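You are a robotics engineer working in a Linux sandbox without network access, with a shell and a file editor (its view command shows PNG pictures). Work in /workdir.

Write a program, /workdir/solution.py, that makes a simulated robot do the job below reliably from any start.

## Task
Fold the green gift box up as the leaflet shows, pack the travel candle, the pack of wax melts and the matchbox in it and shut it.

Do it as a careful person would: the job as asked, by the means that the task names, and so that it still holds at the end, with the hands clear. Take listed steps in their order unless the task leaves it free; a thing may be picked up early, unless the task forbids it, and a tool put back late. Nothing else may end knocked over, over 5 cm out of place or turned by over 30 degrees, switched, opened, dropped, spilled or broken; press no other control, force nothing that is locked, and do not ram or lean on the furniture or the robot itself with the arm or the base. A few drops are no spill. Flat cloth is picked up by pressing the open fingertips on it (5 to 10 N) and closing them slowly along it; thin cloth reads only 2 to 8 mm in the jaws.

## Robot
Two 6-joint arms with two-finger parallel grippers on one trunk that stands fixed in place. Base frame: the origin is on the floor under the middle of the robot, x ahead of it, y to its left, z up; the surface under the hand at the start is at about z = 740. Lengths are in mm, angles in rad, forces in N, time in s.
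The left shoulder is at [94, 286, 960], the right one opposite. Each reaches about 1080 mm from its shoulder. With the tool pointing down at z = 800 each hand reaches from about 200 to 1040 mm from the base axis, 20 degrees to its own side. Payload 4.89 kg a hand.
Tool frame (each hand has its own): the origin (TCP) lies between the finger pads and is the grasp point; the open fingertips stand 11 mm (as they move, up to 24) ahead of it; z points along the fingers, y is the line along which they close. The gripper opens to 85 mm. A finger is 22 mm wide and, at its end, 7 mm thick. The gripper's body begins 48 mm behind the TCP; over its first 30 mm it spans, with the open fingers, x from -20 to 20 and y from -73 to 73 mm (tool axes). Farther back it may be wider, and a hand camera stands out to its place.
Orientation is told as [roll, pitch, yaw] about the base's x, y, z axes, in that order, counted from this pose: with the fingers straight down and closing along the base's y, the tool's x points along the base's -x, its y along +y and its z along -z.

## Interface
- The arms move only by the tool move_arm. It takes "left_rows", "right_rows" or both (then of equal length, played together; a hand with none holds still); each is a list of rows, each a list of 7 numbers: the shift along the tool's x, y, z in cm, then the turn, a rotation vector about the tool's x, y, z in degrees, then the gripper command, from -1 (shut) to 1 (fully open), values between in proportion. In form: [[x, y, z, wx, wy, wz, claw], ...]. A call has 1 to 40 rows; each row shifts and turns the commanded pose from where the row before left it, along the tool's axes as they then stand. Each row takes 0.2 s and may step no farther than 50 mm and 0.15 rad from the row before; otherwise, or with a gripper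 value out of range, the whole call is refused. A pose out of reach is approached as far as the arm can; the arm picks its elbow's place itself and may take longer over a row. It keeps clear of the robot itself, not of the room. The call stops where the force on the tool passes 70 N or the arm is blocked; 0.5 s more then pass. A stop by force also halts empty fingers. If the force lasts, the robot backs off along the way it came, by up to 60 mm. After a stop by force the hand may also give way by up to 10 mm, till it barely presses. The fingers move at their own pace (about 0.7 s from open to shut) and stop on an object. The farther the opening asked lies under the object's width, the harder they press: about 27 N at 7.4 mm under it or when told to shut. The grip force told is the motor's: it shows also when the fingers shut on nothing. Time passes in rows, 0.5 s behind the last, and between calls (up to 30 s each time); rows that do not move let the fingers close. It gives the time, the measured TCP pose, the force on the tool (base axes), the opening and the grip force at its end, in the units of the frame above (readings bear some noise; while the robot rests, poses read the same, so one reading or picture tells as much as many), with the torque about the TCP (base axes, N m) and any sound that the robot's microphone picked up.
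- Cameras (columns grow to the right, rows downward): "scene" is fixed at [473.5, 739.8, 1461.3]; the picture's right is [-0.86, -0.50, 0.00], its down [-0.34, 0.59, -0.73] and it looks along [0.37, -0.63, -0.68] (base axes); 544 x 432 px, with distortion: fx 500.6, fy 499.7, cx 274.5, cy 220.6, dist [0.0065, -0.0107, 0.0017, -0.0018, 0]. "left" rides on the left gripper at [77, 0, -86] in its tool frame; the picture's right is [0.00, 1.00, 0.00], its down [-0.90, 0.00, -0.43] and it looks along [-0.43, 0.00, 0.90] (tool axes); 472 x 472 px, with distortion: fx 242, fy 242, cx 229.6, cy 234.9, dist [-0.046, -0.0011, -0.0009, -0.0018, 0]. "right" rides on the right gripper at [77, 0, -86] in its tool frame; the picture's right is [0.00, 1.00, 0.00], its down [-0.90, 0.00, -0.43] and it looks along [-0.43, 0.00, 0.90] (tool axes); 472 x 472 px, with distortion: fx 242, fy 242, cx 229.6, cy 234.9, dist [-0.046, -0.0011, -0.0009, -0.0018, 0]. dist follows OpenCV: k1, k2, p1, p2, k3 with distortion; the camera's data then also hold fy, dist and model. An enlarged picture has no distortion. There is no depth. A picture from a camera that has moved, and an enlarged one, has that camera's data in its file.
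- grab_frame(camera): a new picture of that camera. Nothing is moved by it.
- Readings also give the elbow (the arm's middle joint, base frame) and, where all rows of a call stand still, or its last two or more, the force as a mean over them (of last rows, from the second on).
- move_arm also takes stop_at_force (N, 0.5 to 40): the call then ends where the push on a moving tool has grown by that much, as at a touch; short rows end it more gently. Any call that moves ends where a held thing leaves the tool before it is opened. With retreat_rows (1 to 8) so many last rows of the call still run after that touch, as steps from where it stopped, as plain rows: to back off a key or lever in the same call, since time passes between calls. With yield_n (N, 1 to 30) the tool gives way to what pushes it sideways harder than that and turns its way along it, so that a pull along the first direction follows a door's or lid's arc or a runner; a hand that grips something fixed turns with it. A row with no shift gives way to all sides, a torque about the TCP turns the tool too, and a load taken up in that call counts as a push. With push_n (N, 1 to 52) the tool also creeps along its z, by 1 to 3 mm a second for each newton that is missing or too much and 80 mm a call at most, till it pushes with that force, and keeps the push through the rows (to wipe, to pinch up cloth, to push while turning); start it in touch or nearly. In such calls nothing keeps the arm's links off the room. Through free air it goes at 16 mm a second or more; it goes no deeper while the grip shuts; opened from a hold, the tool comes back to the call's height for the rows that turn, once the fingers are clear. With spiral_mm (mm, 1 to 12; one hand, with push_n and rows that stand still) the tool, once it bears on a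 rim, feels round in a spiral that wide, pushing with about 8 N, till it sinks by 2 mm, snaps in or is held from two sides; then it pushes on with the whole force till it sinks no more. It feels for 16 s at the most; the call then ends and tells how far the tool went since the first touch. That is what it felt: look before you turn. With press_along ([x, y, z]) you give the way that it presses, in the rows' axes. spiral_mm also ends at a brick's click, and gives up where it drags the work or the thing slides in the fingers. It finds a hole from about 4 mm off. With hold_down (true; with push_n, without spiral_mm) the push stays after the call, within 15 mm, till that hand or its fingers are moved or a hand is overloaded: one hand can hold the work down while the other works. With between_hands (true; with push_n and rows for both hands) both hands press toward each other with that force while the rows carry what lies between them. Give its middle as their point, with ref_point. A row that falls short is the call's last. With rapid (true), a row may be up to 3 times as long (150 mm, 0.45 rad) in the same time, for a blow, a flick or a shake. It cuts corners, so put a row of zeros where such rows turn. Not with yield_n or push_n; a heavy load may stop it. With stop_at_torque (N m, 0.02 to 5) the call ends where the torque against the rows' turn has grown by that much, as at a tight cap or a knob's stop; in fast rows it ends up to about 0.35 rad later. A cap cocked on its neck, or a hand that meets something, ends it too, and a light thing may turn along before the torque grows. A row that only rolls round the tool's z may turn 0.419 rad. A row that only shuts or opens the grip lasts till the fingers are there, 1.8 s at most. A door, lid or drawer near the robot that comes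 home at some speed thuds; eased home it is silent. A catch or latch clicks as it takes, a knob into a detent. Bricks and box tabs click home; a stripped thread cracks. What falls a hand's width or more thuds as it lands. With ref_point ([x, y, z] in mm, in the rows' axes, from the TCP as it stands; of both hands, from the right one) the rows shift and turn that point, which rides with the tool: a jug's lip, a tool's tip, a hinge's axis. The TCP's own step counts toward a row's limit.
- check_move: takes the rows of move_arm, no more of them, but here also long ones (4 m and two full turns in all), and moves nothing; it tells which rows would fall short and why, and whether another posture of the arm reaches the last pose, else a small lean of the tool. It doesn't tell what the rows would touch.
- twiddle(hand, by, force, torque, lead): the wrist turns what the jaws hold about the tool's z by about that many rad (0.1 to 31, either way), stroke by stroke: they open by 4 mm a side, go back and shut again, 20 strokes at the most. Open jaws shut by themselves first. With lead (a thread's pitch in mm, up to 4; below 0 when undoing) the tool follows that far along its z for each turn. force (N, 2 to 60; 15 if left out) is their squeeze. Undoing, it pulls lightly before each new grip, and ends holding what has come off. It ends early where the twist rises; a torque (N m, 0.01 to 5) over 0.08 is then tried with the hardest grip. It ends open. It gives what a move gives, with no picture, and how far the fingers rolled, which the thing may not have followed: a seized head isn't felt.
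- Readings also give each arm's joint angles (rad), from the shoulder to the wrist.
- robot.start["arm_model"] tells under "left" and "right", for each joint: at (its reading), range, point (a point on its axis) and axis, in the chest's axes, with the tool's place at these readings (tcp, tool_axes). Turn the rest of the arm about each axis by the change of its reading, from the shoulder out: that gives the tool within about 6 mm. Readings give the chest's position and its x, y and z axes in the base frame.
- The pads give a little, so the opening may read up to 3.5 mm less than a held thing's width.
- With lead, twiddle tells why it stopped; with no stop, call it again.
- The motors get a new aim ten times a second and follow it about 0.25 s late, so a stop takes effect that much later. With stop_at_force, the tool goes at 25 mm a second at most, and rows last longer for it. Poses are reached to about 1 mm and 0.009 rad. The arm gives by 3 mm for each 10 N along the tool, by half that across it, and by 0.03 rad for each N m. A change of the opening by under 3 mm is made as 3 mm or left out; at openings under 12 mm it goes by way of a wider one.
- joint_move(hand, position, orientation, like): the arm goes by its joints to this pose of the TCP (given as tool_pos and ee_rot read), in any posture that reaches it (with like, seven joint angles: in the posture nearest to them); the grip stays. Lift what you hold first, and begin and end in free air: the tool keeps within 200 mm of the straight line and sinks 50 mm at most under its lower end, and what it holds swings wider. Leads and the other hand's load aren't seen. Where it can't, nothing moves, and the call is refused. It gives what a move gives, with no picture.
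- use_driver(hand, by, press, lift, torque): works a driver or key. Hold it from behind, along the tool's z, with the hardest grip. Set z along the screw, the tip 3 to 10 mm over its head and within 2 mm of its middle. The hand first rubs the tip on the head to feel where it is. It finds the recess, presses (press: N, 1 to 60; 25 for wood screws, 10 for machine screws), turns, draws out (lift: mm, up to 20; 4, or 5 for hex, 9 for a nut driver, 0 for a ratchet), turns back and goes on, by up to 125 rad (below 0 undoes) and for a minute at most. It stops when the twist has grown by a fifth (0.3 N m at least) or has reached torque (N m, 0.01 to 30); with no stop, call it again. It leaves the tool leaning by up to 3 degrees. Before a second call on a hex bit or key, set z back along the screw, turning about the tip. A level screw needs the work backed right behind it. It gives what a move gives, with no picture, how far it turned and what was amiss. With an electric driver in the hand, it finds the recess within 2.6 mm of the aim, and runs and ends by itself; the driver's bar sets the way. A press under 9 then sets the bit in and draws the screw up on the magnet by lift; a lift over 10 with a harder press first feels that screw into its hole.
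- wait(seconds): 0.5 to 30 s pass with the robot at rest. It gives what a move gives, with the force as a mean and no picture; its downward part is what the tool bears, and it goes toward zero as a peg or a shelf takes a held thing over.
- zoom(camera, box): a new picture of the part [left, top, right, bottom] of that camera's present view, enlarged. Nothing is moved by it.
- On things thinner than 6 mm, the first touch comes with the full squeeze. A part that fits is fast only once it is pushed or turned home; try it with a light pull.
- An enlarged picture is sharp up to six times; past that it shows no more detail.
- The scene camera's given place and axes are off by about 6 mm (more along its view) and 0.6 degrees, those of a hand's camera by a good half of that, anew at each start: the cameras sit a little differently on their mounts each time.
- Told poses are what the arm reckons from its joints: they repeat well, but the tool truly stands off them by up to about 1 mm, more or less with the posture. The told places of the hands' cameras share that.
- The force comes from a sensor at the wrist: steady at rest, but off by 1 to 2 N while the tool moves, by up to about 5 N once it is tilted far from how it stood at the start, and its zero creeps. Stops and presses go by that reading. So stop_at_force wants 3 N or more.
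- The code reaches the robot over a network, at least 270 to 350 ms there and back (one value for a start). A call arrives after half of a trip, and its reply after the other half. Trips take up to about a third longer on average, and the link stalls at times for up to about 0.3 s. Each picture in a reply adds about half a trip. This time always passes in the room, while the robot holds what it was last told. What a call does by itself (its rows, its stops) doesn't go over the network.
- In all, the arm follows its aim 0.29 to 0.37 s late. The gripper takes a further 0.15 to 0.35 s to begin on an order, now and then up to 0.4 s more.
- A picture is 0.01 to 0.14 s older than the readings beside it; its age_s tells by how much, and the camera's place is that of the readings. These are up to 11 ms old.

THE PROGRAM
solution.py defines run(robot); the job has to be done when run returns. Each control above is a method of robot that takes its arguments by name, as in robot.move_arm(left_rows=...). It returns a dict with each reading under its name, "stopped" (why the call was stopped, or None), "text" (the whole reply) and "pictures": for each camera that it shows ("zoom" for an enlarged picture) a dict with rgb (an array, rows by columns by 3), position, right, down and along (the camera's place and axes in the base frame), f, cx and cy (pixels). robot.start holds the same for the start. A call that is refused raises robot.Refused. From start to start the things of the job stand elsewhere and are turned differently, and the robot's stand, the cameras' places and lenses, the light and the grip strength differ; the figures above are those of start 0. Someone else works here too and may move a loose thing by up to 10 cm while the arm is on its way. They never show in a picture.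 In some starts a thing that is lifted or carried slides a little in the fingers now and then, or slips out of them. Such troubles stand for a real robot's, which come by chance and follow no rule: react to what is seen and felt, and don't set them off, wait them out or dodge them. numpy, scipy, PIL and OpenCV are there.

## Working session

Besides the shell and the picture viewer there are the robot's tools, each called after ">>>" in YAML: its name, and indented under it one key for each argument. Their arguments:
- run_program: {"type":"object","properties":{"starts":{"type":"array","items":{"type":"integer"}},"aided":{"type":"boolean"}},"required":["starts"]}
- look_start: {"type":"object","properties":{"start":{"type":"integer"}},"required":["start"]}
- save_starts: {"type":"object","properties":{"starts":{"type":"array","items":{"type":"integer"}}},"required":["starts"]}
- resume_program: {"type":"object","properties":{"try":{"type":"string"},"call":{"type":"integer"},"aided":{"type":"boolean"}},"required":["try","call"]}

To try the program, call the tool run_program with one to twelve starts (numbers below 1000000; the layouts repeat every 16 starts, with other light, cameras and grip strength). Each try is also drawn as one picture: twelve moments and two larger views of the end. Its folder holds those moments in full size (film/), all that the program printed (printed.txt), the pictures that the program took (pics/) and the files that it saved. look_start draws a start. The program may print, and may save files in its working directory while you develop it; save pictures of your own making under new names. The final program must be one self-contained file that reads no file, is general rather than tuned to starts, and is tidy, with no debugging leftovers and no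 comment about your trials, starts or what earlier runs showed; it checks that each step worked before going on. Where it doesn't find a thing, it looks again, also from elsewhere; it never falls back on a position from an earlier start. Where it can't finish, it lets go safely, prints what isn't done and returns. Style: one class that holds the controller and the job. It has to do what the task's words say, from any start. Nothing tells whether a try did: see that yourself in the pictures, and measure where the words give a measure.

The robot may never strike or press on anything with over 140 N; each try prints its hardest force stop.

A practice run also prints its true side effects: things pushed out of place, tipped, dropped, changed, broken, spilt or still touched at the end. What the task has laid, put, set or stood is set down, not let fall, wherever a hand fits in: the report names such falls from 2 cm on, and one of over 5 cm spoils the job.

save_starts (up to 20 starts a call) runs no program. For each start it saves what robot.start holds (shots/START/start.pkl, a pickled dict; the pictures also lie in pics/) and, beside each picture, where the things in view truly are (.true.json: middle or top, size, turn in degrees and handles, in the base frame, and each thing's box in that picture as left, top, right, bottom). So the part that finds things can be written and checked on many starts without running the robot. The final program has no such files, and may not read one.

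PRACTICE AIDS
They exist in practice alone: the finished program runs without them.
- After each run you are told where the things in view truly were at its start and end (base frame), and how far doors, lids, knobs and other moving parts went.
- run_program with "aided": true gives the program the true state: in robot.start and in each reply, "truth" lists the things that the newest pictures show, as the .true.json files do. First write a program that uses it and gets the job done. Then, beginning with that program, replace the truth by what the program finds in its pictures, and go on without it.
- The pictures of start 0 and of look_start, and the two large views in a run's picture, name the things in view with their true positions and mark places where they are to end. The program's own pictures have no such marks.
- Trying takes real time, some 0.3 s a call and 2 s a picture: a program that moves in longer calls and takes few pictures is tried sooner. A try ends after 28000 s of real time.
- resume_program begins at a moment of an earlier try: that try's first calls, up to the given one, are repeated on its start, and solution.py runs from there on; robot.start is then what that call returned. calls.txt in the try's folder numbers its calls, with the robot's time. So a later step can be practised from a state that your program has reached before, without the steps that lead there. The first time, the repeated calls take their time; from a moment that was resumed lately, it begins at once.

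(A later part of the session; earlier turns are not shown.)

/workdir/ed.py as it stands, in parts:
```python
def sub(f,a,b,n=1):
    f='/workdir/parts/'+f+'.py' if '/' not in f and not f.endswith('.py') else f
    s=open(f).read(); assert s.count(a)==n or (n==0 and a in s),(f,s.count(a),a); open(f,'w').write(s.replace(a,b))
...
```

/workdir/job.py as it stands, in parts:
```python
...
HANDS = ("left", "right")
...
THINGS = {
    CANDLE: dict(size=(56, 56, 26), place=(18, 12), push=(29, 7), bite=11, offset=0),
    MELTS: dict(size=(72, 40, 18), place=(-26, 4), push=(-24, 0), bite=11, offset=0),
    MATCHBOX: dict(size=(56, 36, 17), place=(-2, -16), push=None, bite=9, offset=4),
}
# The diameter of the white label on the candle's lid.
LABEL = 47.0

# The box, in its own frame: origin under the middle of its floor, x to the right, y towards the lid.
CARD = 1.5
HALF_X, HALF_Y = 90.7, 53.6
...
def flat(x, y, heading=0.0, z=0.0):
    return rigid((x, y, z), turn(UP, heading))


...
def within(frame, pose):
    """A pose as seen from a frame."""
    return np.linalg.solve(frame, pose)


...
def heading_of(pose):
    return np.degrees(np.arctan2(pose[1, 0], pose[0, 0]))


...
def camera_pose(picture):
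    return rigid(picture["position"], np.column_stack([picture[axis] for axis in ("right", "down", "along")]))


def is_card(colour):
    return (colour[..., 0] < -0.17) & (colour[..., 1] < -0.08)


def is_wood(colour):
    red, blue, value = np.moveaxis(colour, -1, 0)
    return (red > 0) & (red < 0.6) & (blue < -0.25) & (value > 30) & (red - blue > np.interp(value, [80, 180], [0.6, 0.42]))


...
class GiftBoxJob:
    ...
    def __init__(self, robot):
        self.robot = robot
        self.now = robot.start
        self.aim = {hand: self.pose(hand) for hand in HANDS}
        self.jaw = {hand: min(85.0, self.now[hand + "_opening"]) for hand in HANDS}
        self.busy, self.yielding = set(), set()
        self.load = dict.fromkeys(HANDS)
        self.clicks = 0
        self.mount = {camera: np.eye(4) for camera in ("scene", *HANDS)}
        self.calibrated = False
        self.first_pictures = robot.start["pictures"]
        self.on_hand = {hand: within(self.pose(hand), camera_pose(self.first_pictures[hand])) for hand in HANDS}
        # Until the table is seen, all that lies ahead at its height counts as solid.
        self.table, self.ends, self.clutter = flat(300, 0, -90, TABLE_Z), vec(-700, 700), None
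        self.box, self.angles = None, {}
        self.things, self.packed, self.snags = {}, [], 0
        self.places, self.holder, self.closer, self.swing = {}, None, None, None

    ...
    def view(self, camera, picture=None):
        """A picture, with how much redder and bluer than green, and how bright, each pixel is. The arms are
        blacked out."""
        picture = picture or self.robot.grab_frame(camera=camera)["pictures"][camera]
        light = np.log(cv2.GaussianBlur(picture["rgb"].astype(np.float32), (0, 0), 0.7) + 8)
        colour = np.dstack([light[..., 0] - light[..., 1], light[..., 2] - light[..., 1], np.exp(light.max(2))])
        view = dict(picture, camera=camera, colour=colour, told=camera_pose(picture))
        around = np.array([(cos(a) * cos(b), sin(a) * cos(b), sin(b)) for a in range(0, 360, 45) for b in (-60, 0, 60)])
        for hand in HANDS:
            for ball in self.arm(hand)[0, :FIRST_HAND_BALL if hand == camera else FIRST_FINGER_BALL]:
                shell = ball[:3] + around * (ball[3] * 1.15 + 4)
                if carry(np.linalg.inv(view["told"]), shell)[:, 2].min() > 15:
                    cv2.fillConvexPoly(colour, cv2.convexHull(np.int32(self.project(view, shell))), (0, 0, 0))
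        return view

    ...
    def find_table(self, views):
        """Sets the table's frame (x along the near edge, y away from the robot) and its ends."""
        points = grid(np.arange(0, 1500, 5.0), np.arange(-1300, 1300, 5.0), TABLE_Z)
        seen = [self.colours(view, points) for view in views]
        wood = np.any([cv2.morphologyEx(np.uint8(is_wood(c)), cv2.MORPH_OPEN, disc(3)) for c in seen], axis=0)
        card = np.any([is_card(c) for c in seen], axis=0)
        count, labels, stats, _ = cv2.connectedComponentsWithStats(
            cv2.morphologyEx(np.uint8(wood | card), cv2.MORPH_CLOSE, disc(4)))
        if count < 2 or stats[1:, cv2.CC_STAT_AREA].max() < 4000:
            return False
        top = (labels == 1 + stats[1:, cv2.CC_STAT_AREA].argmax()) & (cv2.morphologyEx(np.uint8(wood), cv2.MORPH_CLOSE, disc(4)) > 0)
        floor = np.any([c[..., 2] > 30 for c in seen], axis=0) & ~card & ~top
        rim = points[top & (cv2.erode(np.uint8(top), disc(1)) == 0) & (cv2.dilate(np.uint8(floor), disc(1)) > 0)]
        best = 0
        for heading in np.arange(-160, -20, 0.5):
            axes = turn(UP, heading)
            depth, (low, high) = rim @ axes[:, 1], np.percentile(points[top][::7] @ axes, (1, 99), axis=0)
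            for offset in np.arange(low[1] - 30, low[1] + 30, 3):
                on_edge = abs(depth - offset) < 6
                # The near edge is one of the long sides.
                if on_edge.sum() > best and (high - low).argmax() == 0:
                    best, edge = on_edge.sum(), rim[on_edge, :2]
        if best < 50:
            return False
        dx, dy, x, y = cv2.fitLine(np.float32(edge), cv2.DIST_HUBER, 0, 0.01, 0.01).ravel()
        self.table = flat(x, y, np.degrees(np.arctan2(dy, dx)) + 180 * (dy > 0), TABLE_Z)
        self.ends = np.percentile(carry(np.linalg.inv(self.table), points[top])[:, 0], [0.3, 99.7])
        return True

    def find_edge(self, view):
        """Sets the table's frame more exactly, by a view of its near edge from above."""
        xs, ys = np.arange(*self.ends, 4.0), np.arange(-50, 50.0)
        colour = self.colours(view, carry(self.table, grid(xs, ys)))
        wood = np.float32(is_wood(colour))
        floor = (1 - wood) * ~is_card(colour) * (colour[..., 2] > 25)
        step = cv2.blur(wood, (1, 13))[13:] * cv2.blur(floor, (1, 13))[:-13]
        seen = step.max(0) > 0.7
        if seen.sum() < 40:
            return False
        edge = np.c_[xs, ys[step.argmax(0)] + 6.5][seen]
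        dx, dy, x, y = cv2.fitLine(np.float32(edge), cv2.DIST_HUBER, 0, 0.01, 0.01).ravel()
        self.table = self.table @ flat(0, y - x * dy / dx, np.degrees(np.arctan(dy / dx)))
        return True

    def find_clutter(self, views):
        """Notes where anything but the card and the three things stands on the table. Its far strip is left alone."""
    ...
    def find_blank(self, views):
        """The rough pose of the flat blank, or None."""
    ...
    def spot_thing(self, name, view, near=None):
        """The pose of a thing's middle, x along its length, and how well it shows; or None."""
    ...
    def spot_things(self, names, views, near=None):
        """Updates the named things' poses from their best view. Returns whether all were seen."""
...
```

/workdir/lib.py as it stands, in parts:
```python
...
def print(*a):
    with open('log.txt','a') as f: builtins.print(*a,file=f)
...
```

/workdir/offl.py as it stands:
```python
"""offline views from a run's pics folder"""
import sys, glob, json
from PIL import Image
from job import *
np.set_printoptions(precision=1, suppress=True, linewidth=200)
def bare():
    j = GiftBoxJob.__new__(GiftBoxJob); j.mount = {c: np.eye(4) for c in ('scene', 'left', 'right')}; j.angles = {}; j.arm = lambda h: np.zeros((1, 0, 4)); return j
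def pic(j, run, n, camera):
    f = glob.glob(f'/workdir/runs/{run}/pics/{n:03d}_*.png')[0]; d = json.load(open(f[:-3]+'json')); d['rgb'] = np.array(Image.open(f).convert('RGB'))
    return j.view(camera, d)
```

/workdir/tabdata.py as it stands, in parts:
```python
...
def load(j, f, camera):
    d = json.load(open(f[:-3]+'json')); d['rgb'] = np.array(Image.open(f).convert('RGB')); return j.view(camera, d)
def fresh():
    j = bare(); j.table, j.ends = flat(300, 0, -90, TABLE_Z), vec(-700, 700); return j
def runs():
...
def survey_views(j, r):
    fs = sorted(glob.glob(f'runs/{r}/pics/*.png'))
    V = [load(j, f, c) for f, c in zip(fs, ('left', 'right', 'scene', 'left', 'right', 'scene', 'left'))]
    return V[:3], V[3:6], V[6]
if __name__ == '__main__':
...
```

View /tmp/a.png

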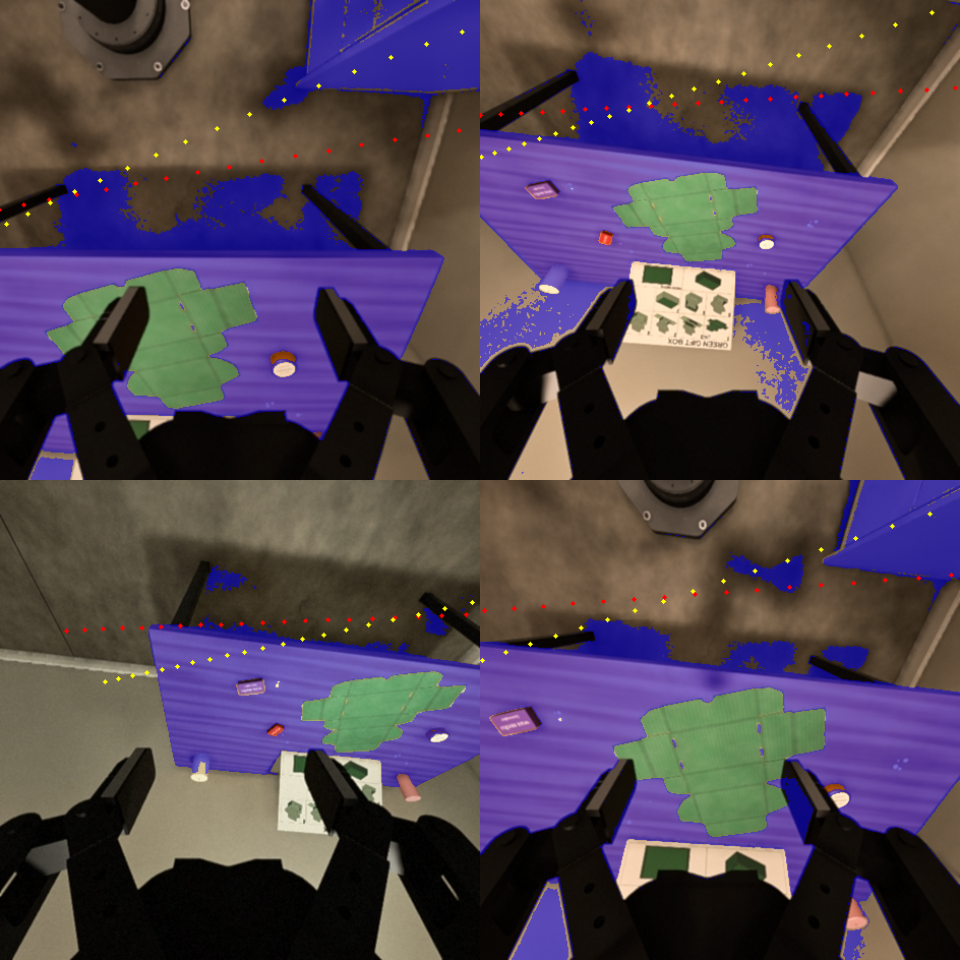

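```bash
cd /workdir; cat > tabcol2.py <<'EOF'
import pickle,numpy as np,cv2
D=pickle.load(open('/tmp/col.pkl','rb'))
def img(H,t):
    g=np.log1p(H); g=cv2.resize((255*g/g.max()).astype('u1')[::-1],(540,500),interpolation=cv2.INTER_NEAREST); g=cv2.applyColorMap(g,cv2.COLORMAP_JET)
    for y in np.arange(0,1.8,.2): cv2.putText(g,'%.1f'%y,(0,int(500-(y+.2)*250)),0,.4,(255,255,255)); cv2.line(g,(25,int(500-(y+.2)*250)),(540,int(500-(y+.2)*250)),(128,128,128))
    for x in range(0,270,50): cv2.putText(g,str(x),(2*x,495),0,.4,(255,255,255))
    cv2.putText(g,t,(200,20),0,.6,(255,255,255)); return g
def hist(c,off=0,gain=1): c=c.astype(float); return np.histogram2d(c[:,0]-c[:,1]-off,c[:,2]*gain,bins=(100,64),range=((-.2,1.8),(0,270)))[0]
rows=[]
M=np.array([d[4] for d in D]); print(np.nanpercentile(np.c_[M,M[:,0]-M[:,1]],(0,1,10,50,90,99,100),axis=0).round(2), np.isnan(M[:,0]).sum())
for rel in (0,1):
  r=[]
  for which in (2,3):
    r.append(img(sum(hist(d[which],rel*(d[4][0]-d[4][1]-.8),(220/d[4][2])**rel) for d in D if len(d[which]) and not np.isnan(d[4][0])),('wood','floor')[which-2]+' rel'*rel))
  r.append(img(hist(M[~np.isnan(M[:,0])]),'medians') if not rel else img(sum(hist(d[w]) for d in D if d[0]==683 and d[1] in(0,3,6) for w in (2,3)),'683 left'))
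  rows.append(np.hstack(r))
cv2.imwrite('/tmp/a.png',np.vstack(rows))
EOF
python3 tabcol2.py
```

```text
[[ 1.5000e-01 -5.9000e-01  1.4238e+02  5.7000e-01]
 [ 1.8000e-01 -5.4000e-01  1.5261e+02  6.1000e-01]
 [ 2.1000e-01 -5.1000e-01  1.6462e+02  6.7000e-01]
 [ 2.4000e-01 -4.8000e-01  1.8016e+02  7.2000e-01]
 [ 2.8000e-01 -4.5000e-01  1.9950e+02  7.9000e-01]
 [ 3.1000e-01 -4.2000e-01  2.2235e+02  8.5000e-01]
 [ 3.5000e-01 -3.8000e-01  2.5051e+02  9.2000e-01]] 0
```

View /tmp/a.png

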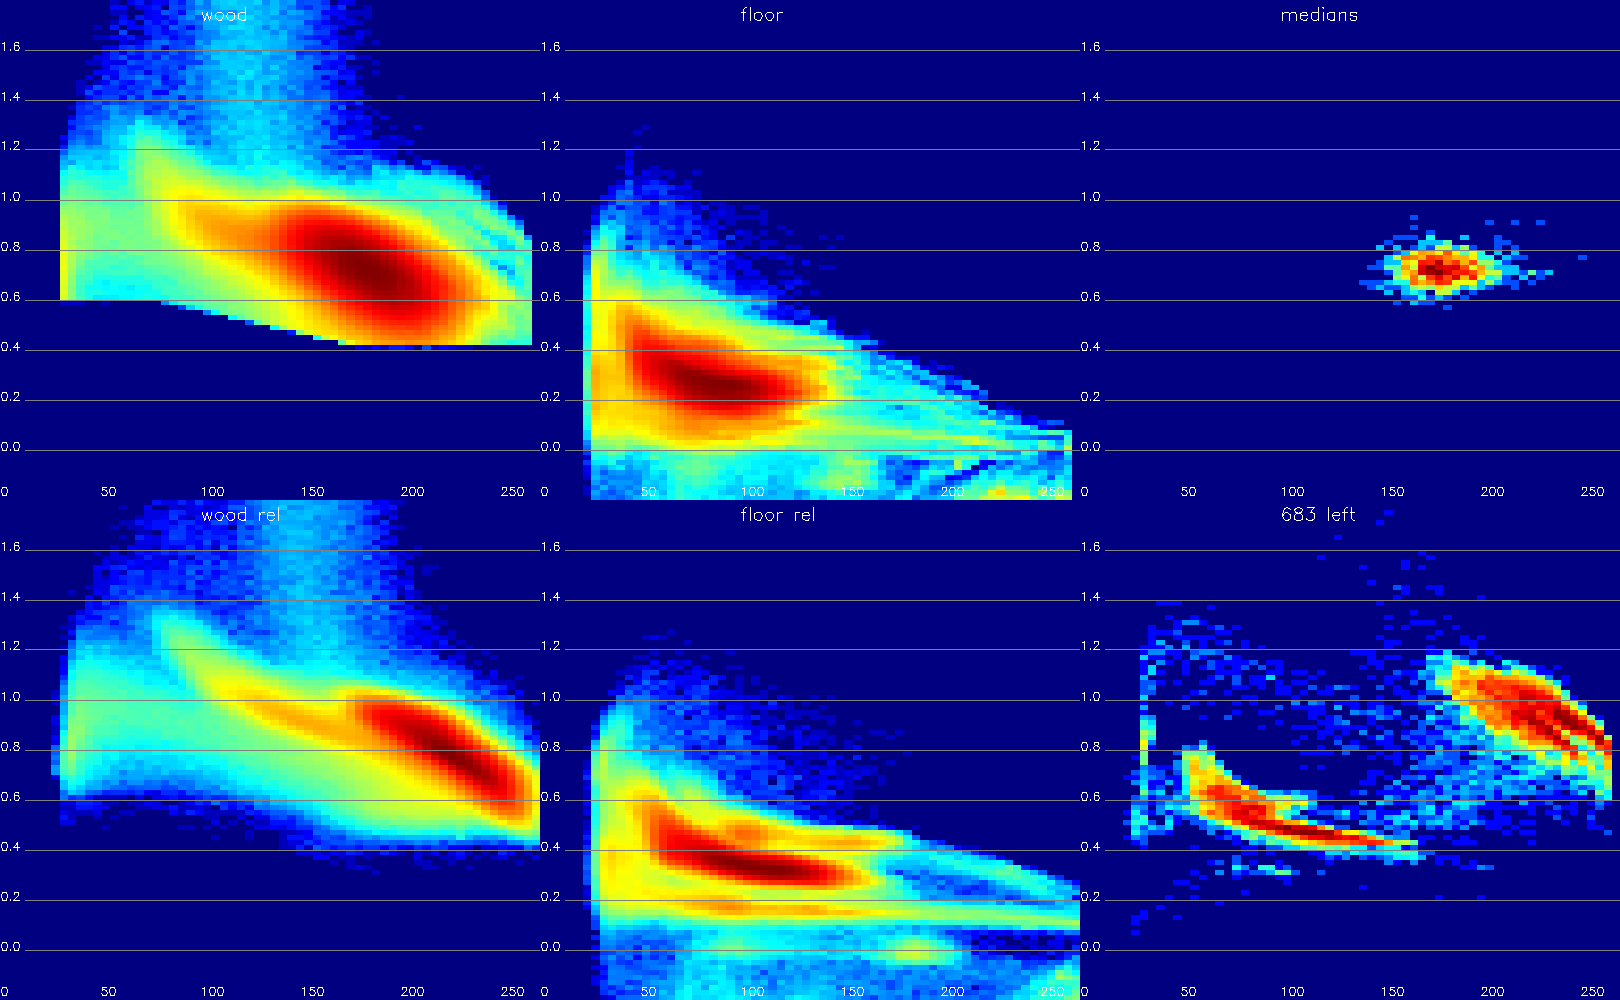

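```bash
cd /workdir; cat > tabcol3.py <<'EOF'
from tabdata import *
R=[]
for s,r in runs().items():
    j=fresh(); A,B,e=survey_views(j,r); row=[]
    for v in A+B+[e]:
        c=v['colour'].reshape(-1,3)[::5]
        w=c[is_wood(c)&(c[:,2]>130)]; g=c[is_card(c)&(c[:,2]>60)]
        f=c[~is_wood(c)&~is_card(c)&(c[:,2]>70)&(c[:,2]<150)]
        row.append(np.r_[np.median(w,0),len(w),np.median(g,0) if len(g)>100 else [np.nan]*3,np.median(f,0)])
    R.append((s,np.array(row)))
pickle.dump(R,open('/tmp/cast.pkl','wb'))
EOF
python3 tabcol3.py; python3 - <<'EOF'
import pickle,numpy as np
np.set_printoptions(precision=3,suppress=True,linewidth=200)
R=pickle.load(open('/tmp/cast.pkl','rb')); S=[r[0] for r in R]; A=np.array([r[1] for r in R])
print('mean by view\n',np.nanmean(A,0)); print('std by view\n',np.nanstd(A,0)); print('min count',A[:,:,3].min(0))
for a,b in ((0,3),(1,4),(2,5),(0,6),(3,6)):
    d=A[:,b]-A[:,a]; print(a,b,'wood diff std',d[:,:2].std(0),'max',abs(d[:,:2]).max(0),'card - wood(first) std',np.nanstd(A[:,b,4:6]-A[:,a,:2],0),'card std',np.nanstd(A[:,b,4:6],0),'floor-wood',np.nanstd(A[:,b,7:9]-A[:,a,:2],0),np.nanstd(A[:,b,7:9],0))
print(A[S.index(683)])
print('card range',np.nanpercentile(A[:,3:,4:6],(0,1,50,99,100),axis=(0,1)).T)
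EOF
```

```text
mean by view
 [[    0.239    -0.488   185.519  8761.91     -0.436    -0.362   148.328     0.066    -0.18     97.019]
 [    0.236    -0.472   183.956 10472.652    -0.435    -0.36    148.968     0.067    -0.178    93.986]
 [    0.247    -0.475   178.491 12249.359    -0.443    -0.369   140.375     0.058    -0.175   105.405]
 [    0.246    -0.483   180.969 10592.922    -0.44     -0.365   146.113     0.057    -0.181   106.897]
 [    0.244    -0.477   182.252 10935.149    -0.44     -0.364   146.752     0.056    -0.175   120.92 ]
 [    0.248    -0.474   177.827 11106.952    -0.44     -0.368   140.98      0.054    -0.171   104.565]
 [    0.244    -0.493   182.377 12576.233    -0.452    -0.374   136.716     0.066    -0.18     94.094]]
std by view
 [[   0.028    0.026   13.444 2837.759    0.03     0.027   11.395    0.03     0.027    7.352]
 [   0.024    0.024   15.13  3175.728    0.024    0.025   14.003    0.024    0.024    7.048]
 [   0.028    0.026   13.78  1917.805    0.027    0.025   11.45     0.026    0.025    5.583]
 [   0.027    0.025   14.353 1411.221    0.03     0.027   12.632    0.03     0.026    7.672]
 [   0.024    0.024   13.7   1388.4      0.025    0.025   12.245    0.024    0.024    4.986]
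 [   0.028    0.027   13.413 1882.779    0.026    0.025   12.429    0.036    0.031    6.178]
 [   0.028    0.026   13.652  831.966    0.03     0.027   11.931    0.029    0.027    6.316]]
min count [2903. 2339. 6204. 5944. 5560. 5929. 9846.]
0 3 wood diff std [0.009 0.006] max [0.036 0.021] card - wood(first) std [0.019 0.006] card std [0.03  0.027] floor-wood [0.014 0.008] [0.03  0.026]
1 4 wood diff std [0.008 0.015] max [0.032 0.068] card - wood(first) std [0.018 0.014] card std [0.025 0.025] floor-wood [0.013 0.015] [0.024 0.024]
2 5 wood diff std [0.006 0.007] max [0.021 0.025] card - wood(first) std [0.02 0.01] card std [0.026 0.025] floor-wood [0.032 0.025] [0.036 0.031]
0 6 wood diff std [0.016 0.014] max [0.071 0.084] card - wood(first) std [0.023 0.014] card std [0.03  0.027] floor-wood [0.019 0.015] [0.029 0.027]
3 6 wood diff std [0.016 0.014] max [0.086 0.084] card - wood(first) std [0.021 0.015] card std [0.03  0.027] floor-wood [0.019 0.015] [0.029 0.027]
[[    0.353    -0.563   205.511  7078.       -0.3      -0.442   147.922     0.2      -0.26    102.859]
 [    0.225    -0.501   180.943  9965.       -0.427    -0.391   145.84      0.077    -0.211    91.098]
 [    0.285    -0.516   148.513  9766.       -0.407    -0.415   110.741     0.094    -0.208   105.229]
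 [    0.352    -0.555   230.089  8350.       -0.302    -0.443   168.221     0.201    -0.27    122.427]
 [    0.234    -0.508   206.828  5560.       -0.422    -0.391   165.925     0.076    -0.21    111.133]
 [    0.283    -0.519   150.032 10617.       -0.408    -0.416   109.582     0.099    -0.213    99.702]
 [    0.346    -0.555   219.353 11649.       -0.306    -0.447   152.573     0.203    -0.262   107.505]]
card range [[-0.538 -0.509 -0.442 -0.374 -0.302]
 [-0.48  -0.426 -0.369 -0.31  -0.259]]
```

```bash
cd /workdir; cp -r parts parts_082; python3 - <<'EOF'
import pickle,numpy as np
np.set_printoptions(precision=3,suppress=True,linewidth=200)
R=pickle.load(open('/tmp/cast.pkl','rb')); S=[r[0] for r in R]; A=np.array([r[1] for r in R])
for a,b in ((0,3),(1,4),(2,5),(0,6)):
    d=A[:,b,:2]-A[:,a,:2]; d-=np.median(d,0)
    for k in np.argsort(-abs(d).max(1))[:5]: print(a,b,S[k],S[k]%16,d[k],A[k,a,:4],'card',A[k,a,4:6],A[k,b,4:6])
EOF
cat ed.py; grep -n "self.view(" parts/*.py; grep -n "bare\|def view" fake.py gfake.py rfake.py planstat.py | head
```

```text
0 3 520 8 [ 0.03  -0.011] [   0.274   -0.526  191.822 4671.   ] card [-0.39  -0.408] [-0.388 -0.407]
0 3 142 14 [ 0.029 -0.015] [   0.224   -0.484  188.444 4142.   ] card [-0.432 -0.373] [-0.433 -0.377]
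0 3 632 8 [ 0.027 -0.006] [   0.254   -0.505  204.445 4505.   ] card [-0.408 -0.382] [-0.406 -0.383]
0 3 648 8 [ 0.023 -0.007] [   0.202   -0.472  204.574 6400.   ] card [-0.452 -0.354] [-0.453 -0.354]
0 3 686 14 [ 0.023 -0.008] [   0.219   -0.489  195.709 4520.   ] card [-0.458 -0.37 ] [-0.458 -0.375]
1 4 696 8 [ 0.026 -0.067] [    0.191    -0.416   190.583 15382.   ] card [-0.438 -0.357] [-0.441 -0.359]
1 4 600 8 [ 0.023 -0.063] [    0.265    -0.453   207.688 18417.   ] card [-0.389 -0.391] [-0.394 -0.394]
1 4 408 8 [ 0.027 -0.062] [    0.26     -0.436   176.99  14578.   ] card [-0.421 -0.375] [-0.421 -0.374]
1 4 648 8 [ 0.023 -0.052] [    0.243    -0.443   158.191 12996.   ] card [-0.419 -0.38 ] [-0.417 -0.377]
1 4 616 8 [ 0.02  -0.051] [    0.243    -0.467   189.5   13316.   ] card [-0.381 -0.397] [-0.385 -0.399]
2 5 512 0 [-0.014  0.024] [    0.301    -0.498   165.198 15125.   ] card [-0.434 -0.38 ] [-0.424 -0.373]
2 5 415 15 [-0.015  0.024] [   0.281   -0.524  194.536 8059.   ] card [-0.423 -0.396] [-0.424 -0.394]
2 5 613 5 [-0.012  0.023] [    0.232    -0.482   189.153 10326.   ] card [-0.444 -0.374] [-0.435 -0.368]
2 5 677 5 [-0.01   0.021] [   0.242   -0.454  179.485 9558.   ] card [-0.441 -0.342] [-0.437 -0.341]
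2 5 615 7 [ 0.02  -0.014] [    0.23     -0.464   187.757 11648.   ] card [-0.456 -0.353] [-0.444 -0.358]
0 6 717 13 [-0.003 -0.081] [   0.245   -0.402  171.957 4573.   ] card [-0.434 -0.271] [-0.456 -0.363]
0 6 206 14 [-0.07   0.051] [   0.296   -0.516  184.31  5289.   ] card [-0.373 -0.387] [-0.466 -0.341]
0 6 637 13 [ 0.067 -0.001] [   0.216   -0.514  164.649 6060.   ] card [-0.467 -0.388] [-0.408 -0.401]
0 6 430 14 [-0.063  0.007] [   0.258   -0.478  203.357 5653.   ] card [-0.381 -0.364] [-0.484 -0.347]
0 6 221 13 [-0.018  0.062] [   0.23    -0.451  179.612 2903.   ] card [-0.456 -0.317] [-0.495 -0.264]
def sub(f,a,b,n=1):
    f='/workdir/parts/'+f+'.py' if '/' not in f and not f.endswith('.py') else f
    s=open(f).read(); assert s.count(a)==n or (n==0 and a in s),(f,s.count(a),a); open(f,'w').write(s.replace(a,b))
def between(f,a,b,new):
    f='/workdir/parts/'+f+'.py'
    s=open(f).read(); i=s.index(a); k=s.index(b,i) if b else len(s); open(f,'w').write(s[:i]+new+s[k:])
parts/d_see.py:28:        return self.view(camera, self.robot.zoom(camera=camera, box=box)["pictures"]["zoom"])
parts/f_things.py:4:        views = [self.view(camera, picture) for camera, picture in self.first_pictures.items()]
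parts/f_things.py:10:            views.append(self.view("scene"))
parts/f_things.py:62:        self.spot_things(THINGS, [self.view("scene")])
parts/f_things.py:95:                or any(self.spot_things([name], [view, self.view("scene")]) for view in self.roam()))
fake.py:55:    def view(s, c, p=None): return s.v0[0]
```

```bash
cd /workdir; python3 - <<'EOF'
from ed import *
sub('d_see','''        """A picture, with how much redder and bluer than green, and how bright, each pixel is. The arms are
        blacked out."""''','''        """A picture, with how much redder and bluer than green, and how bright, each pixel is. The camera's colour
        cast, which its first good view of the card shows, is taken off, and the arms are blacked out."""''')
sub('d_see','''        view = dict(picture, camera=camera, colour=colour, told=camera_pose(picture))
''','''        card = colour[is_card(colour) & (colour[..., 2] > 80), :2]
        if camera not in self.cast and len(card) > 1500:
            self.cast[camera] = np.median(card, axis=0) - CARD_GREEN
        colour[..., :2] -= self.cast.get(camera, 0)
        view = dict(picture, camera=camera, colour=colour, told=camera_pose(picture))
''')
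sub('c_move','''        self.calibrated = False
''','''        self.cast, self.calibrated = {}, False
''')
sub('a_head','''# The diameter of the white label on the candle's lid.
LABEL = 47.0
''','''# The diameter of the white label on the candle's lid.
LABEL = 47.0
# How much redder and bluer than green the flat card is in neutral light.
CARD_GREEN = (-0.44, -0.365)
''')
sub('a_head','''    return (red > 0) & (red < 0.6) & (blue < -0.25) & (value > 30) & (red - blue > np.interp(value, [80, 180], [0.6, 0.42]))''',
'''    warmer_than_floor = red - blue > np.interp(value, [50, 100, 180], [0.75, 0.6, 0.42])
    return (red > 0) & (red < 0.6) & (blue < -0.25) & (value > 30) & warmer_than_floor''')
sub('d_see','''        dx, dy, x, y = cv2.fitLine(np.float32(edge), cv2.DIST_HUBER, 0, 0.01, 0.01).ravel()
        self.table = self.table @ flat(0, y - x * dy / dx, np.degrees(np.arctan(dy / dx)))
''','''        dx, dy, x, y = cv2.fitLine(np.float32(edge), cv2.DIST_HUBER, 0, 0.01, 0.01).ravel()
        if np.mean(abs((edge - (x, y)) @ (dy, -dx)) < 3) < 0.7:
            return False
        self.table = self.table @ flat(0, y - x * dy / dx, np.degrees(np.arctan(dy / dx)))
''')
sub('d_see','''by a view of its near edge from above."""''','''by a view from above that shows its near edge as a straight line."""''')
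EOF
./build; sed -i 's/j.angles = {}; j.arm/j.angles = {}; j.cast = {}; j.arm/' offl.py
python3 - <<'EOF'
from ed import *
sub('/workdir/tabdata.py','''    V = [load(j, f, c) for f, c in zip(fs, ('left', 'right', 'scene', 'left', 'right', 'scene', 'left'))]
''','''    V = [load(j, f, c) for f, c in zip(fs, ('left', 'right', 'scene', 'left', 'right', 'scene'))]
    last = []
    for c in HANDS:
        v = load(j, fs[6], c); g = v['colour'][is_card(v['colour']) & (v['colour'][..., 2] > 80), :2]
        last.append((abs(np.median(g, 0) - CARD_GREEN).sum() if len(g) else 0, c, v))
    V.append(min(last)[2])
''')
EOF
python3 tabdata.py /tmp/tab_new.pkl; python3 tabstat.py /tmp/tab_new.pkl | awk '{print}' | cut -c1-140
```

```text
0 672 ok h -0.2 y  -24 [-595  590] | ok h -0.0 y  -24 [-599  591] | ok h -0.3 y    1 [-599  591]
1 641 ok h -1.5 y  -14 [-598  601] | ok h -1.5 y  -16 [-606  602] | ok h  0.0 y    1 [-606  602]
2 130 ok h  0.1 y   -8 [-600  601] | ok h  0.1 y   -8 [-600  605] | ok h  0.1 y   -6 [-600  605]
3 307 ok h  0.6 y   -6 [-588  595] | ok h  0.6 y   -6 [-593  601] | ok h -0.2 y   -7 [-593  601]
3 515 ok h  0.0 y  -11 [-596  589] | ok h  0.0 y  -11 [-596  594] | ok h -0.3 y   -6 [-596  594]
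3 627 ok h  0.3 y  -13 [-665  600] | ok h  0.3 y  -13 [-665  600] | ok h -0.1 y   -4 [-665  600]
4 404 ok h -0.3 y   -3 [-597  591] | ok h -0.3 y   -3 [-602  592] | ok h -0.1 y    7 [-602  593]
4 628 ok h  0.1 y   -6 [-605  615] | ok h  0.1 y   -6 [-610  615] | ok h  0.1 y   -7 [-610  615]
5 213 ok h  0.9 y  -11 [-600  598] | ok h  0.9 y  -11 [-603  603] | ok h  0.4 y   -8 [-603  603]
5 309 ok h -0.0 y   -5 [-600  595] | ok h -0.1 y   -4 [-600  620] | ok h  0.2 y    7 [-600  620]
5 517 ok h -0.4 y   -1 [-587  594] | ok h -0.4 y   -1 [-597  596] | ok h  0.2 y    6 [-597  596]
5 677 ok h -0.0 y    1 [-585  595] | ok h -0.3 y   -2 [-597  597] | ok h  0.0 y    8 [-597  597]
6 662 ok h  0.8 y  -10 [-594  602] | ok h  0.8 y  -10 [-603  604] | ok h -0.0 y   -6 [-603  604]
7 407 ok h -0.1 y    2 [-581  599] | ok h -0.1 y    2 [-591  609] | ok h -0.3 y    7 [-591  609]
7 647 ok h -0.5 y    0 [-683  598] | ok h -0.5 y    1 [-684  598] | ok h  0.4 y    1 [-684  598]
8 520 ok h  0.9 y   -2 [-547  622] | ok h  0.9 y   -2 [-580  621] | ok h -0.0 y    8 [-580  621]
9 505 ok h -0.7 y   -5 [-609  599] | ok h -0.7 y   -5 [-614  598] | ok h  0.2 y    7 [-614  599]
10 618 ok h -1.0 y   -3 [-607  607] | ok h -1.0 y   -3 [-608  607] | ok h -0.8 y    6 [-608  607]
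11 619 ok h -0.2 y   -9 [-601  594] | ok h -0.2 y   -9 [-601  599] | ok h  0.2 y   -6 [-601  599]
12 220 ok h  0.8 y  -10 [-570  598] | ok h  0.8 y  -10 [-583  601] | ok h  0.2 y   -7 [-583  601]
12 300 ok h -0.8 y    2 [-597  587] | ok h -0.7 y    2 [-602  587] | ok h -0.3 y    7 [-602  587]
13 141 ok h  1.7 y   -0 [-596  601] | ok h -0.3 y  -17 [-602  586] | ok h -0.3 y   -2 [-602  586]
13 221 ok h -0.3 y  -24 [-609  583] | ok h -0.2 y  -24 [-609  593] | ok h  0.1 y   -2 [-608  594]
13 301 ok h  1.3 y   -3 [-607  480] | ok h  1.4 y   -4 [-607  594] | ok h  0.0 y    6 [-608  594]
13 669 ok h  2.7 y   -8 [-585  647] | ok h  2.4 y   -9 [-585  644] | ok h -0.1 y    1 [-586  644]
13 701 ok h -0.0 y  -15 [-608  520] | ok h  0.0 y  -15 [-607  587] | ok h -0.2 y   -2 [-607  587]
14 430 ok h  0.8 y  -18 [-588  570] | ok h  0.8 y  -19 [-599  600] | ok h -0.3 y    2 [-599  599]
14 622 ok h -0.7 y  -16 [-606  584] | ok h -0.7 y  -16 [-606  588] | ok h -0.3 y   -3 [-606  589]
14 638 ok h -0.2 y  -13 [-602  568] | ok h  1.1 y   -6 [-597  653] | ok h -0.0 y    2 [-597  653]
14 654 ok h -0.2 y  -16 [-602  608] | ok h  0.1 y  -18 [-603  607] | ok h -0.0 y   -4 [-603  607]
14 702 ok h  0.3 y  -10 [-600  584] | ok h  0.1 y  -11 [-606  593] | ok h  0.2 y    7 [-606  593]
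15 143 ok h  0.4 y  -10 [-593  616] | ok h  0.4 y  -10 [-593  616] | ok h  0.1 y   -6 [-593  616]
167 found [167 167 167]
med [-0.   -5.9   3.32 -2.27  0.   -6.01 -0.27 -0.07 -0.    0.29 -0.36 -0.06]
p95 [ 1.21 14.07 24.93 29.96  1.14 14.82 20.23 25.92  0.44  6.96 20.17 25.87]
max [  2.7   23.94  82.69 137.78   2.42  24.12  83.53  53.05   0.76   8.22  83.54  53.01]
```

```bash
cd /workdir; cat > surv.py <<'EOF'
import sys, importlib, pickle
sys.modules['job'] = importlib.import_module(sys.argv[1])
import tabdata
from tabdata import *
amp = float(sys.argv[3]); out = {}
for s, r in list(runs().items())[::int(sys.argv[4])]:
    rng = np.random.default_rng(s); gain = {c: np.exp(rng.choice([-1, 1], 3) * amp * (1, 0, 1)) for c in ('scene', 'left', 'right')}
    j = fresh(); j.things = {}; j.packed = []; j.box = None; j.load = dict.fromkeys(HANDS); j.clutter = None
    view = j.view
    j.view = lambda c, d: view(c, dict(d, rgb=np.clip(d['rgb'] * gain[c] / gain[c].max(), 0, 255).astype('u1')))
    fs = sorted(glob.glob(f'runs/{r}/pics/*.png'))
    V = [load(j, f, c) for f, c in zip(fs, ('left', 'right', 'scene', 'left', 'right', 'scene'))]
    ok = j.find_table(V); j.box = j.find_blank(V)
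    each = {n: [j.spot_thing(n, v) for v in V] for n in THINGS}; j.spot_things(THINGS, V)
    if j.box is not None: j.find_clutter(V)
    out[s] = dict(table=j.table, ends=j.ends, box=j.box, things=j.things, n={n: sum(e is not None for e in each[n]) for n in THINGS}, clutter=j.clutter.data if j.clutter else np.zeros((0, 2)), cast=len(j.cast))
pickle.dump(out, open(sys.argv[2], 'wb'))
EOF
cat > survstat.py <<'EOF'
import pickle,sys,json
from offl import *
ref=pickle.load(open('/tmp/tab_ref.pkl','rb'))
for f in sys.argv[1:]:
    R=pickle.load(open(f,'rb')); bad=[]; E=[]
    for s,r in R.items():
        tr={}
        for c in ('scene','left','right'):
            for t in json.load(open(f'shots/{s%16}/pics/000_{c}.true.json'))['things']: tr[t['name']]=t
        w=within(ref[s%16],r['table'])
        if abs(heading_of(w))>3 or abs(w[1,3])>35: bad.append((s,'table'))
        if r['box'] is None or np.hypot(*(r['box'][:2,3]-tr['green gift box']['centre'][:2]))>30: bad.append((s,'box'))
        for n in THINGS:
            if n not in r['things']: bad.append((s,'no '+n))
            elif n in tr:
                e=np.hypot(*(r['things'][n][:2,3]-tr[n]['centre'][:2])); E.append(e)
                if e>25: bad.append((s,n,int(e)))
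    print(f,len(R),'views per thing',[round(np.mean([r['n'][n] for r in R.values()]),2) for n in THINGS],'err',np.percentile(E,(50,95)),'clutter',np.percentile([len(r['clutter']) for r in R.values()],(0,50,95,100)),'casts',min(r['cast'] for r in R.values())); print(bad)
EOF
(python3 surv.py good_082 /tmp/s_old.pkl 0 1 & python3 surv.py job /tmp/s_new.pkl 0 1; wait) 2>&1 | tail; python3 survstat.py /tmp/s_old.pkl /tmp/s_new.pkl
```

```text
/tmp/s_old.pkl 167 views per thing [np.float64(3.81), np.float64(4.03), np.float64(4.0)] err [4.5 9.4] clutter [ 748.  1376.  1805.7 2739. ] casts 0
[(653, 'table'), (683, 'table')]
/tmp/s_new.pkl 167 views per thing [np.float64(3.87), np.float64(4.04), np.float64(3.99)] err [4.4 9.3] clutter [ 747. 1416. 1819. 1979.] casts 3
[]
```

```bash
cd /workdir; (python3 surv.py good_082 /tmp/s_old2.pkl 0.1 2 & python3 surv.py job /tmp/s_new2.pkl 0.1 2; wait) 2>&1 | tail; python3 survstat.py /tmp/s_old2.pkl /tmp/s_new2.pkl; grep -n "is_card\|is_thing\|colour\[" parts/[e-z]*.py | cut -c1-170
```

```text
/tmp/s_old2.pkl 84 views per thing [np.float64(2.44), np.float64(4.01), np.float64(3.88)] err [ 4.7 10.9] clutter [  935.   1446.   6800.6 13970. ] casts 0
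[(300, 'no travel candle'), (306, 'table'), (403, 'table'), (412, 'table'), (526, 'table'), (526, 'no travel candle'), (607, 'no travel candle'), (619, 'no travel candle'), (627, 'travel candle', 45), (637, 'table'), (637, 'no pack of wax melts'), (653, 'table'), (653, 'no travel candle'), (15, 'no travel candle'), (681, 'table')]
/tmp/s_new2.pkl 84 views per thing [np.float64(3.75), np.float64(4.02), np.float64(3.89)] err [4.2 9.6] clutter [ 958.  1417.  1805.9 1941. ] casts 3
[]
```

```bash
cd /workdir; cp job.py solution.py; python3 -m pyflakes solution.py 2>&1 | head; awk 'length>130' solution.py | wc -l; wc -l solution.py
```

```text
python3.13: No module named pyflakes
9
1967 solution.py
```

>>> run_program:
  starts: [683,720,721,722,723,724,725,728,731,733,734,735]

```text
start 683: the program ran to its end; ended at 950 s after 324 calls; force stops 0; side effects: none; picture: runs/084_start683/film.png
truly, at the start (base frame, mm): green gift box middle [748.0, 208.0, 741.0], turned -73.0 degrees; travel candle middle [841.0, 484.0, 753.0], turned 104.0 degrees; green gift box inside top [751.0, 209.0, 742.0], turned -73.0 degrees; pack of wax melts middle [722.0, -182.0, 749.0], turned -71.0 degrees; matchbox middle [910.0, -59.0, 748.0], turned -24.0 degrees; green gift box left front ear middle [636.0, 290.0, 741.0], turned to -0.0 degrees (shut 90.0, open 0.0); green gift box left inner wall middle [692.0, 384.0, 741.0], turned to 0.0 degrees (shut 90.0, open 0.0); green gift box left wall top middle [702.0, 354.0, 741.0], turned to 0.0 degrees (shut 90.0, open 0.0); green gift box left outer wall middle [711.0, 323.0, 741.0], turned to -0.0 degrees (shut 90.0, open 0.0); green gift box right front ear middle [703.0, 76.0, 741.0], turned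 to -0.0 degrees (shut 90.0, open 0.0); green gift box front wall middle [668.0, 183.0, 741.0], turned to 0.0 degrees (shut 90.0, open 0.0); green gift box right inner wall middle [803.0, 31.0, 741.0], turned to 0.0 degrees (shut 90.0, open 0.0); green gift box right wall top middle [794.0, 62.0, 741.0], turned to 0.0 degrees (shut 90.0, open 0.0); green gift box right outer wall middle [784.0, 92.0, 741.0], turned to -0.0 degrees (shut 90.0, open 0.0); green gift box left back ear middle [792.0, 339.0, 741.0], turned to 0.0 degrees (shut 90.0, open 0.0)
truly, at the end (base frame, mm): green gift box middle [700.0, 184.0, 741.0], turned -90.0 degrees; travel candle middle [717.0, 135.0, 755.0], turned 99.0 degrees; pack of wax melts middle [702.0, 237.0, 751.0], turned 5.0 degrees; green gift box right wall top middle [700.0, 95.0, 801.0], turned to 87.4 degrees (shut 90.0, open 0.0); green gift box right front ear middle [670.0, 95.0, 770.0], turned to 89.9 degrees (shut 90.0, open 0.0); green gift box right outer wall middle [700.0, 93.0, 771.0], turned to 89.6 degrees (shut 90.0, open 0.0); green gift box right lid wing middle [700.0, 102.0, 777.0], turned to 90.8 degrees (shut 90.0, open 0.0); green gift box right inner wall middle [700.0, 97.0, 772.0], turned to 92.9 degrees (shut 90.0, open 0.0); green gift box lid middle [700.0, 184.0, 799.0], turned to 90.9 degrees (shut 90.0, open 0.0); green gift box front wall middle [646.0, 184.0, 771.0], turned to 89.3 degrees (shut 90.0, open 0.0); green gift box tuck flap middle [648.0, 184.0, 770.0], turned to 88.6 degrees (shut 90.0, open 0.0); green gift box back wall middle [753.0, 184.0, 771.0], turned to 91.1 degrees (shut 90.0, open 0.0); green gift box left wall top middle [700.0, 272.0, 801.0], turned to 89.5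 degrees (shut 90.0, open 0.0); green gift box left back ear middle [730.0, 272.0, 769.0], turned to 89.5 degrees (shut 90.0, open 0.0); pillar candle middle [1160.0, 600.0, 800.0], turned 180.0 degrees; green gift box left outer wall middle [700.0, 275.0, 771.0], turned to 89.6 degrees (shut 90.0, open 0.0)
truly, parts that move: green gift box left front ear turns from 90 (shut) to 0 (open) degrees: -0 at the start, -1.3 to 154.6 on the way, 89.5 at the end; green gift box left inner wall turns from 90 (shut) to 0 (open) degrees: 0 at the start, 0 to 104.6 on the way, 90.7 at the end; green gift box left wall top turns from 90 (shut) to 0 (open) degrees: 0 at the start, 0 to 103.6 on the way, 89.5 at the end; green gift box left outer wall turns from 90 (shut) to 0 (open) degrees: -0 at the start, -0.7 to 90.4 on the way, 89.6 at the end; green gift box right front ear turns from 90 (shut) to 0 (open) degrees: -0 at the start, -4.6 to 156.7 on the way, 89.9 at the end; green gift box front wall turns from 90 (shut) to 0 (open) degrees: 0 at the start, -16.5 to 141.8 on the way, 89.3 at the end; green gift box right inner wall turns from 90 (shut) to 0 (open) degrees: 0 at the start, 0 to 95.3 on the way, 92.9 at the end; green gift box right wall top turns from 90 (shut) to 0 (open) degrees: 0 at the start, 0 to 102.6 on the way, 87.4 at the end
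The box is folded, packed and shut.

start 720: the program ran to its end; ended at 931 s after 320 calls; force stops 0; side effects: none; picture: runs/084_start720/film.png
truly, at the start (base frame, mm): green gift box middle [723.0, 197.0, 741.0], turned -80.0 degrees; travel candle middle [932.0, 410.0, 753.0], turned -36.0 degrees; green gift box inside top [727.0, 198.0, 742.0], turned -80.0 degrees; pack of wax melts middle [807.0, -87.0, 749.0], turned -152.0 degrees; matchbox middle [899.0, -40.0, 748.0], turned -161.0 degrees; green gift box left front ear middle [624.0, 293.0, 741.0], turned to -0.0 degrees (shut 90.0, open 0.0); green gift box left inner wall middle [692.0, 379.0, 741.0], turned to 0.0 degrees (shut 90.0, open 0.0); green gift box left wall top middle [697.0, 348.0, 741.0], turned to 0.0 degrees (shut 90.0, open 0.0); green gift box left outer wall middle [703.0, 316.0, 741.0], turned to -0.0 degrees (shut 90.0, open 0.0); green gift box right front ear middle [661.0, 73.0, 741.0], turned to -0.0 degrees (shut 90.0, open 0.0); green gift box front wall middle [641.0, 183.0, 741.0], turned to 0.0 degrees (shut 90.0, open 0.0); green gift box right inner wall middle [754.0, 14.0, 741.0], turned to 0.0 degrees (shut 90.0, open 0.0); green gift box right wall top middle [749.0, 46.0, 741.0], turned to 0.0 degrees (shut 90.0, open 0.0); green gift box left back ear middle [785.0, 321.0, 741.0], turned to 0.0 degrees (shut 90.0, open 0.0); green gift box right outer wall middle [743.0, 78.0, 741.0], turned to -0.0 degrees (shut 90.0, open 0.0); green gift box back wall middle [805.0, 211.0, 741.0], turned to -0.0 degrees (shut 90.0, open 0.0)
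truly, at the end (base frame, mm): green gift box middle [697.0, 182.0, 741.0], turned -90.0 degrees; travel candle middle [712.0, 137.0, 755.0], turned -43.0 degrees; green gift box inside top [701.0, 182.0, 742.0], turned -90.0 degrees; pack of wax melts middle [705.0, 234.0, 751.0], turned 177.0 degrees; matchbox middle [682.0, 185.0, 750.0], turned 179.0 degrees; green gift box right wall top middle [697.0, 93.0, 801.0], turned to 88.7 degrees (shut 90.0, open 0.0); green gift box right back ear middle [726.0, 94.0, 769.0], turned to 89.7 degrees (shut 90.0, open 0.0); green gift box right outer wall middle [697.0, 91.0, 771.0], turned to 89.6 degrees (shut 90.0, open 0.0); green gift box right lid wing middle [696.0, 99.0, 777.0], turned to 89.9 degrees (shut 90.0, open 0.0); green gift box right inner wall middle [697.0, 96.0, 772.0], turned to 91.6 degrees (shut 90.0, open 0.0); green gift box right front ear middle [666.0, 93.0, 770.0], turned to 89.6 degrees (shut 90.0, open 0.0); green gift box lid middle [697.0, 182.0, 799.0], turned to 91.0 degrees (shut 90.0, open 0.0); green gift box back wall middle [750.0, 182.0, 771.0], turned to 91.0 degrees (shut 90.0, open 0.0); green gift box tuck flap middle [645.0, 182.0, 770.0], turned to 88.5 degrees (shut 90.0, open 0.0); green gift box front wall middle [643.0, 182.0, 771.0], turned to 89.4 degrees (shut 90.0, open 0.0); pillar candle middle [1160.0, 650.0, 800.0], turned 180.0 degrees
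truly, parts that move: green gift box left front ear turns from 90 (shut) to 0 (open) degrees: -0 at the start, -1.3 to 155.7 on the way, 89.5 at the end; green gift box left inner wall turns from 90 (shut) to 0 (open) degrees: 0 at the start, 0 to 102.1 on the way, 91.3 at the end; green gift box left wall top turns from 90 (shut) to 0 (open) degrees: 0 at the start, 0 to 97.9 on the way, 88.8 at the end; green gift box left outer wall turns from 90 (shut) to 0 (open) degrees: -0 at the start, -0.6 to 90.6 on the way, 89.6 at the end; green gift box right front ear turns from 90 (shut) to 0 (open) degrees: -0 at the start, -4.2 to 154.8 on the way, 89.6 at the end; green gift box front wall turns from 90 (shut) to 0 (open) degrees: 0 at the start, -15.8 to 141.4 on the way, 89.4 at the end; green gift box right inner wall turns from 90 (shut) to 0 (open) degrees: 0 at the start, 0 to 106.5 on the way, 91.6 at the end; green gift box right wall top turns from 90 (shut) to 0 (open) degrees: 0 at the start, 0 to 102.5 on the way, 88.7 at the end
The box is folded, packed and shut.

start 721: the program ran to its end; ended at 975 s after 338 calls; force stops 0; side effects: none; picture: runs/084_start721/film.png
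truly, at the start (base frame, mm): green gift box middle [770.0, 216.0, 741.0], turned -126.0 degrees; travel candle middle [971.0, 507.0, 753.0], turned -139.0 degrees; green gift box inside top [773.0, 214.0, 742.0], turned -126.0 degrees; pack of wax melts middle [872.0, 20.0, 751.0], turned 9.0 degrees; matchbox middle [940.0, -135.0, 748.0], turned -56.0 degrees; green gift box right inner wall middle [661.0, 67.0, 741.0], turned to -0.0 degrees (shut 90.0, open 0.0); green gift box front wall middle [703.0, 265.0, 741.0], turned to 0.0 degrees (shut 90.0, open 0.0); green gift box right front ear middle [638.0, 174.0, 741.0], turned to 0.0 degrees (shut 90.0, open 0.0); green gift box right wall top middle [680.0, 92.0, 741.0], turned to -0.0 degrees (shut 90.0, open 0.0); green gift box right outer wall middle [699.0, 119.0, 741.0], turned to 0.0 degrees (shut 90.0, open 0.0); green gift box left front ear middle [770.0, 355.0, 741.0], turned to -0.0 degrees (shut 90.0, open 0.0); green gift box right back ear middle [770.0, 78.0, 741.0], turned to 0.0 degrees (shut 90.0, open 0.0); green gift box right lid wing middle [843.0, 33.0, 741.0], turned to -0.0 degrees (shut 90.0, open 0.0); green gift box left outer wall middle [841.0, 314.0, 741.0], turned to -0.0 degrees (shut 90.0, open 0.0); green gift box left wall top middle [860.0, 340.0, 741.0], turned to -0.0 degrees (shut 90.0, open 0.0)
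truly, at the end (base frame, mm): green gift box middle [693.0, 195.0, 741.0], turned -92.0 degrees; travel candle middle [709.0, 147.0, 755.0], turned -143.0 degrees; green gift box right wall top middle [690.0, 106.0, 801.0], turned to 88.9 degrees (shut 90.0, open 0.0); green gift box right front ear middle [660.0, 107.0, 770.0], turned to 89.5 degrees (shut 90.0, open 0.0); green gift box right outer wall middle [690.0, 104.0, 771.0], turned to 89.6 degrees (shut 90.0, open 0.0); green gift box right lid wing middle [690.0, 113.0, 777.0], turned to 91.5 degrees (shut 90.0, open 0.0); green gift box right inner wall middle [690.0, 108.0, 772.0], turned to 91.4 degrees (shut 90.0, open 0.0); green gift box right back ear middle [720.0, 105.0, 769.0], turned to 89.6 degrees (shut 90.0, open 0.0); green gift box lid middle [693.0, 195.0, 799.0], turned to 91.1 degrees (shut 90.0, open 0.0); green gift box front wall middle [639.0, 197.0, 771.0], turned to 89.4 degrees (shut 90.0, open 0.0); green gift box tuck flap middle [641.0, 196.0, 770.0], turned to 88.5 degrees (shut 90.0, open 0.0); green gift box back wall middle [746.0, 193.0, 771.0], turned to 91.0 degrees (shut 90.0, open 0.0); green gift box left wall top middle [696.0, 283.0, 801.0], turned to 88.6 degrees (shut 90.0, open 0.0); green gift box left back ear middle [726.0, 282.0, 769.0], turned to 89.5 degrees (shut 90.0, open 0.0); green gift box left lid wing middle [696.0, 277.0, 777.0], turned to 90.6 degrees (shut 90.0, open 0.0); pillar candle middle [1160.0, 650.0, 800.0], turned 180.0 degrees
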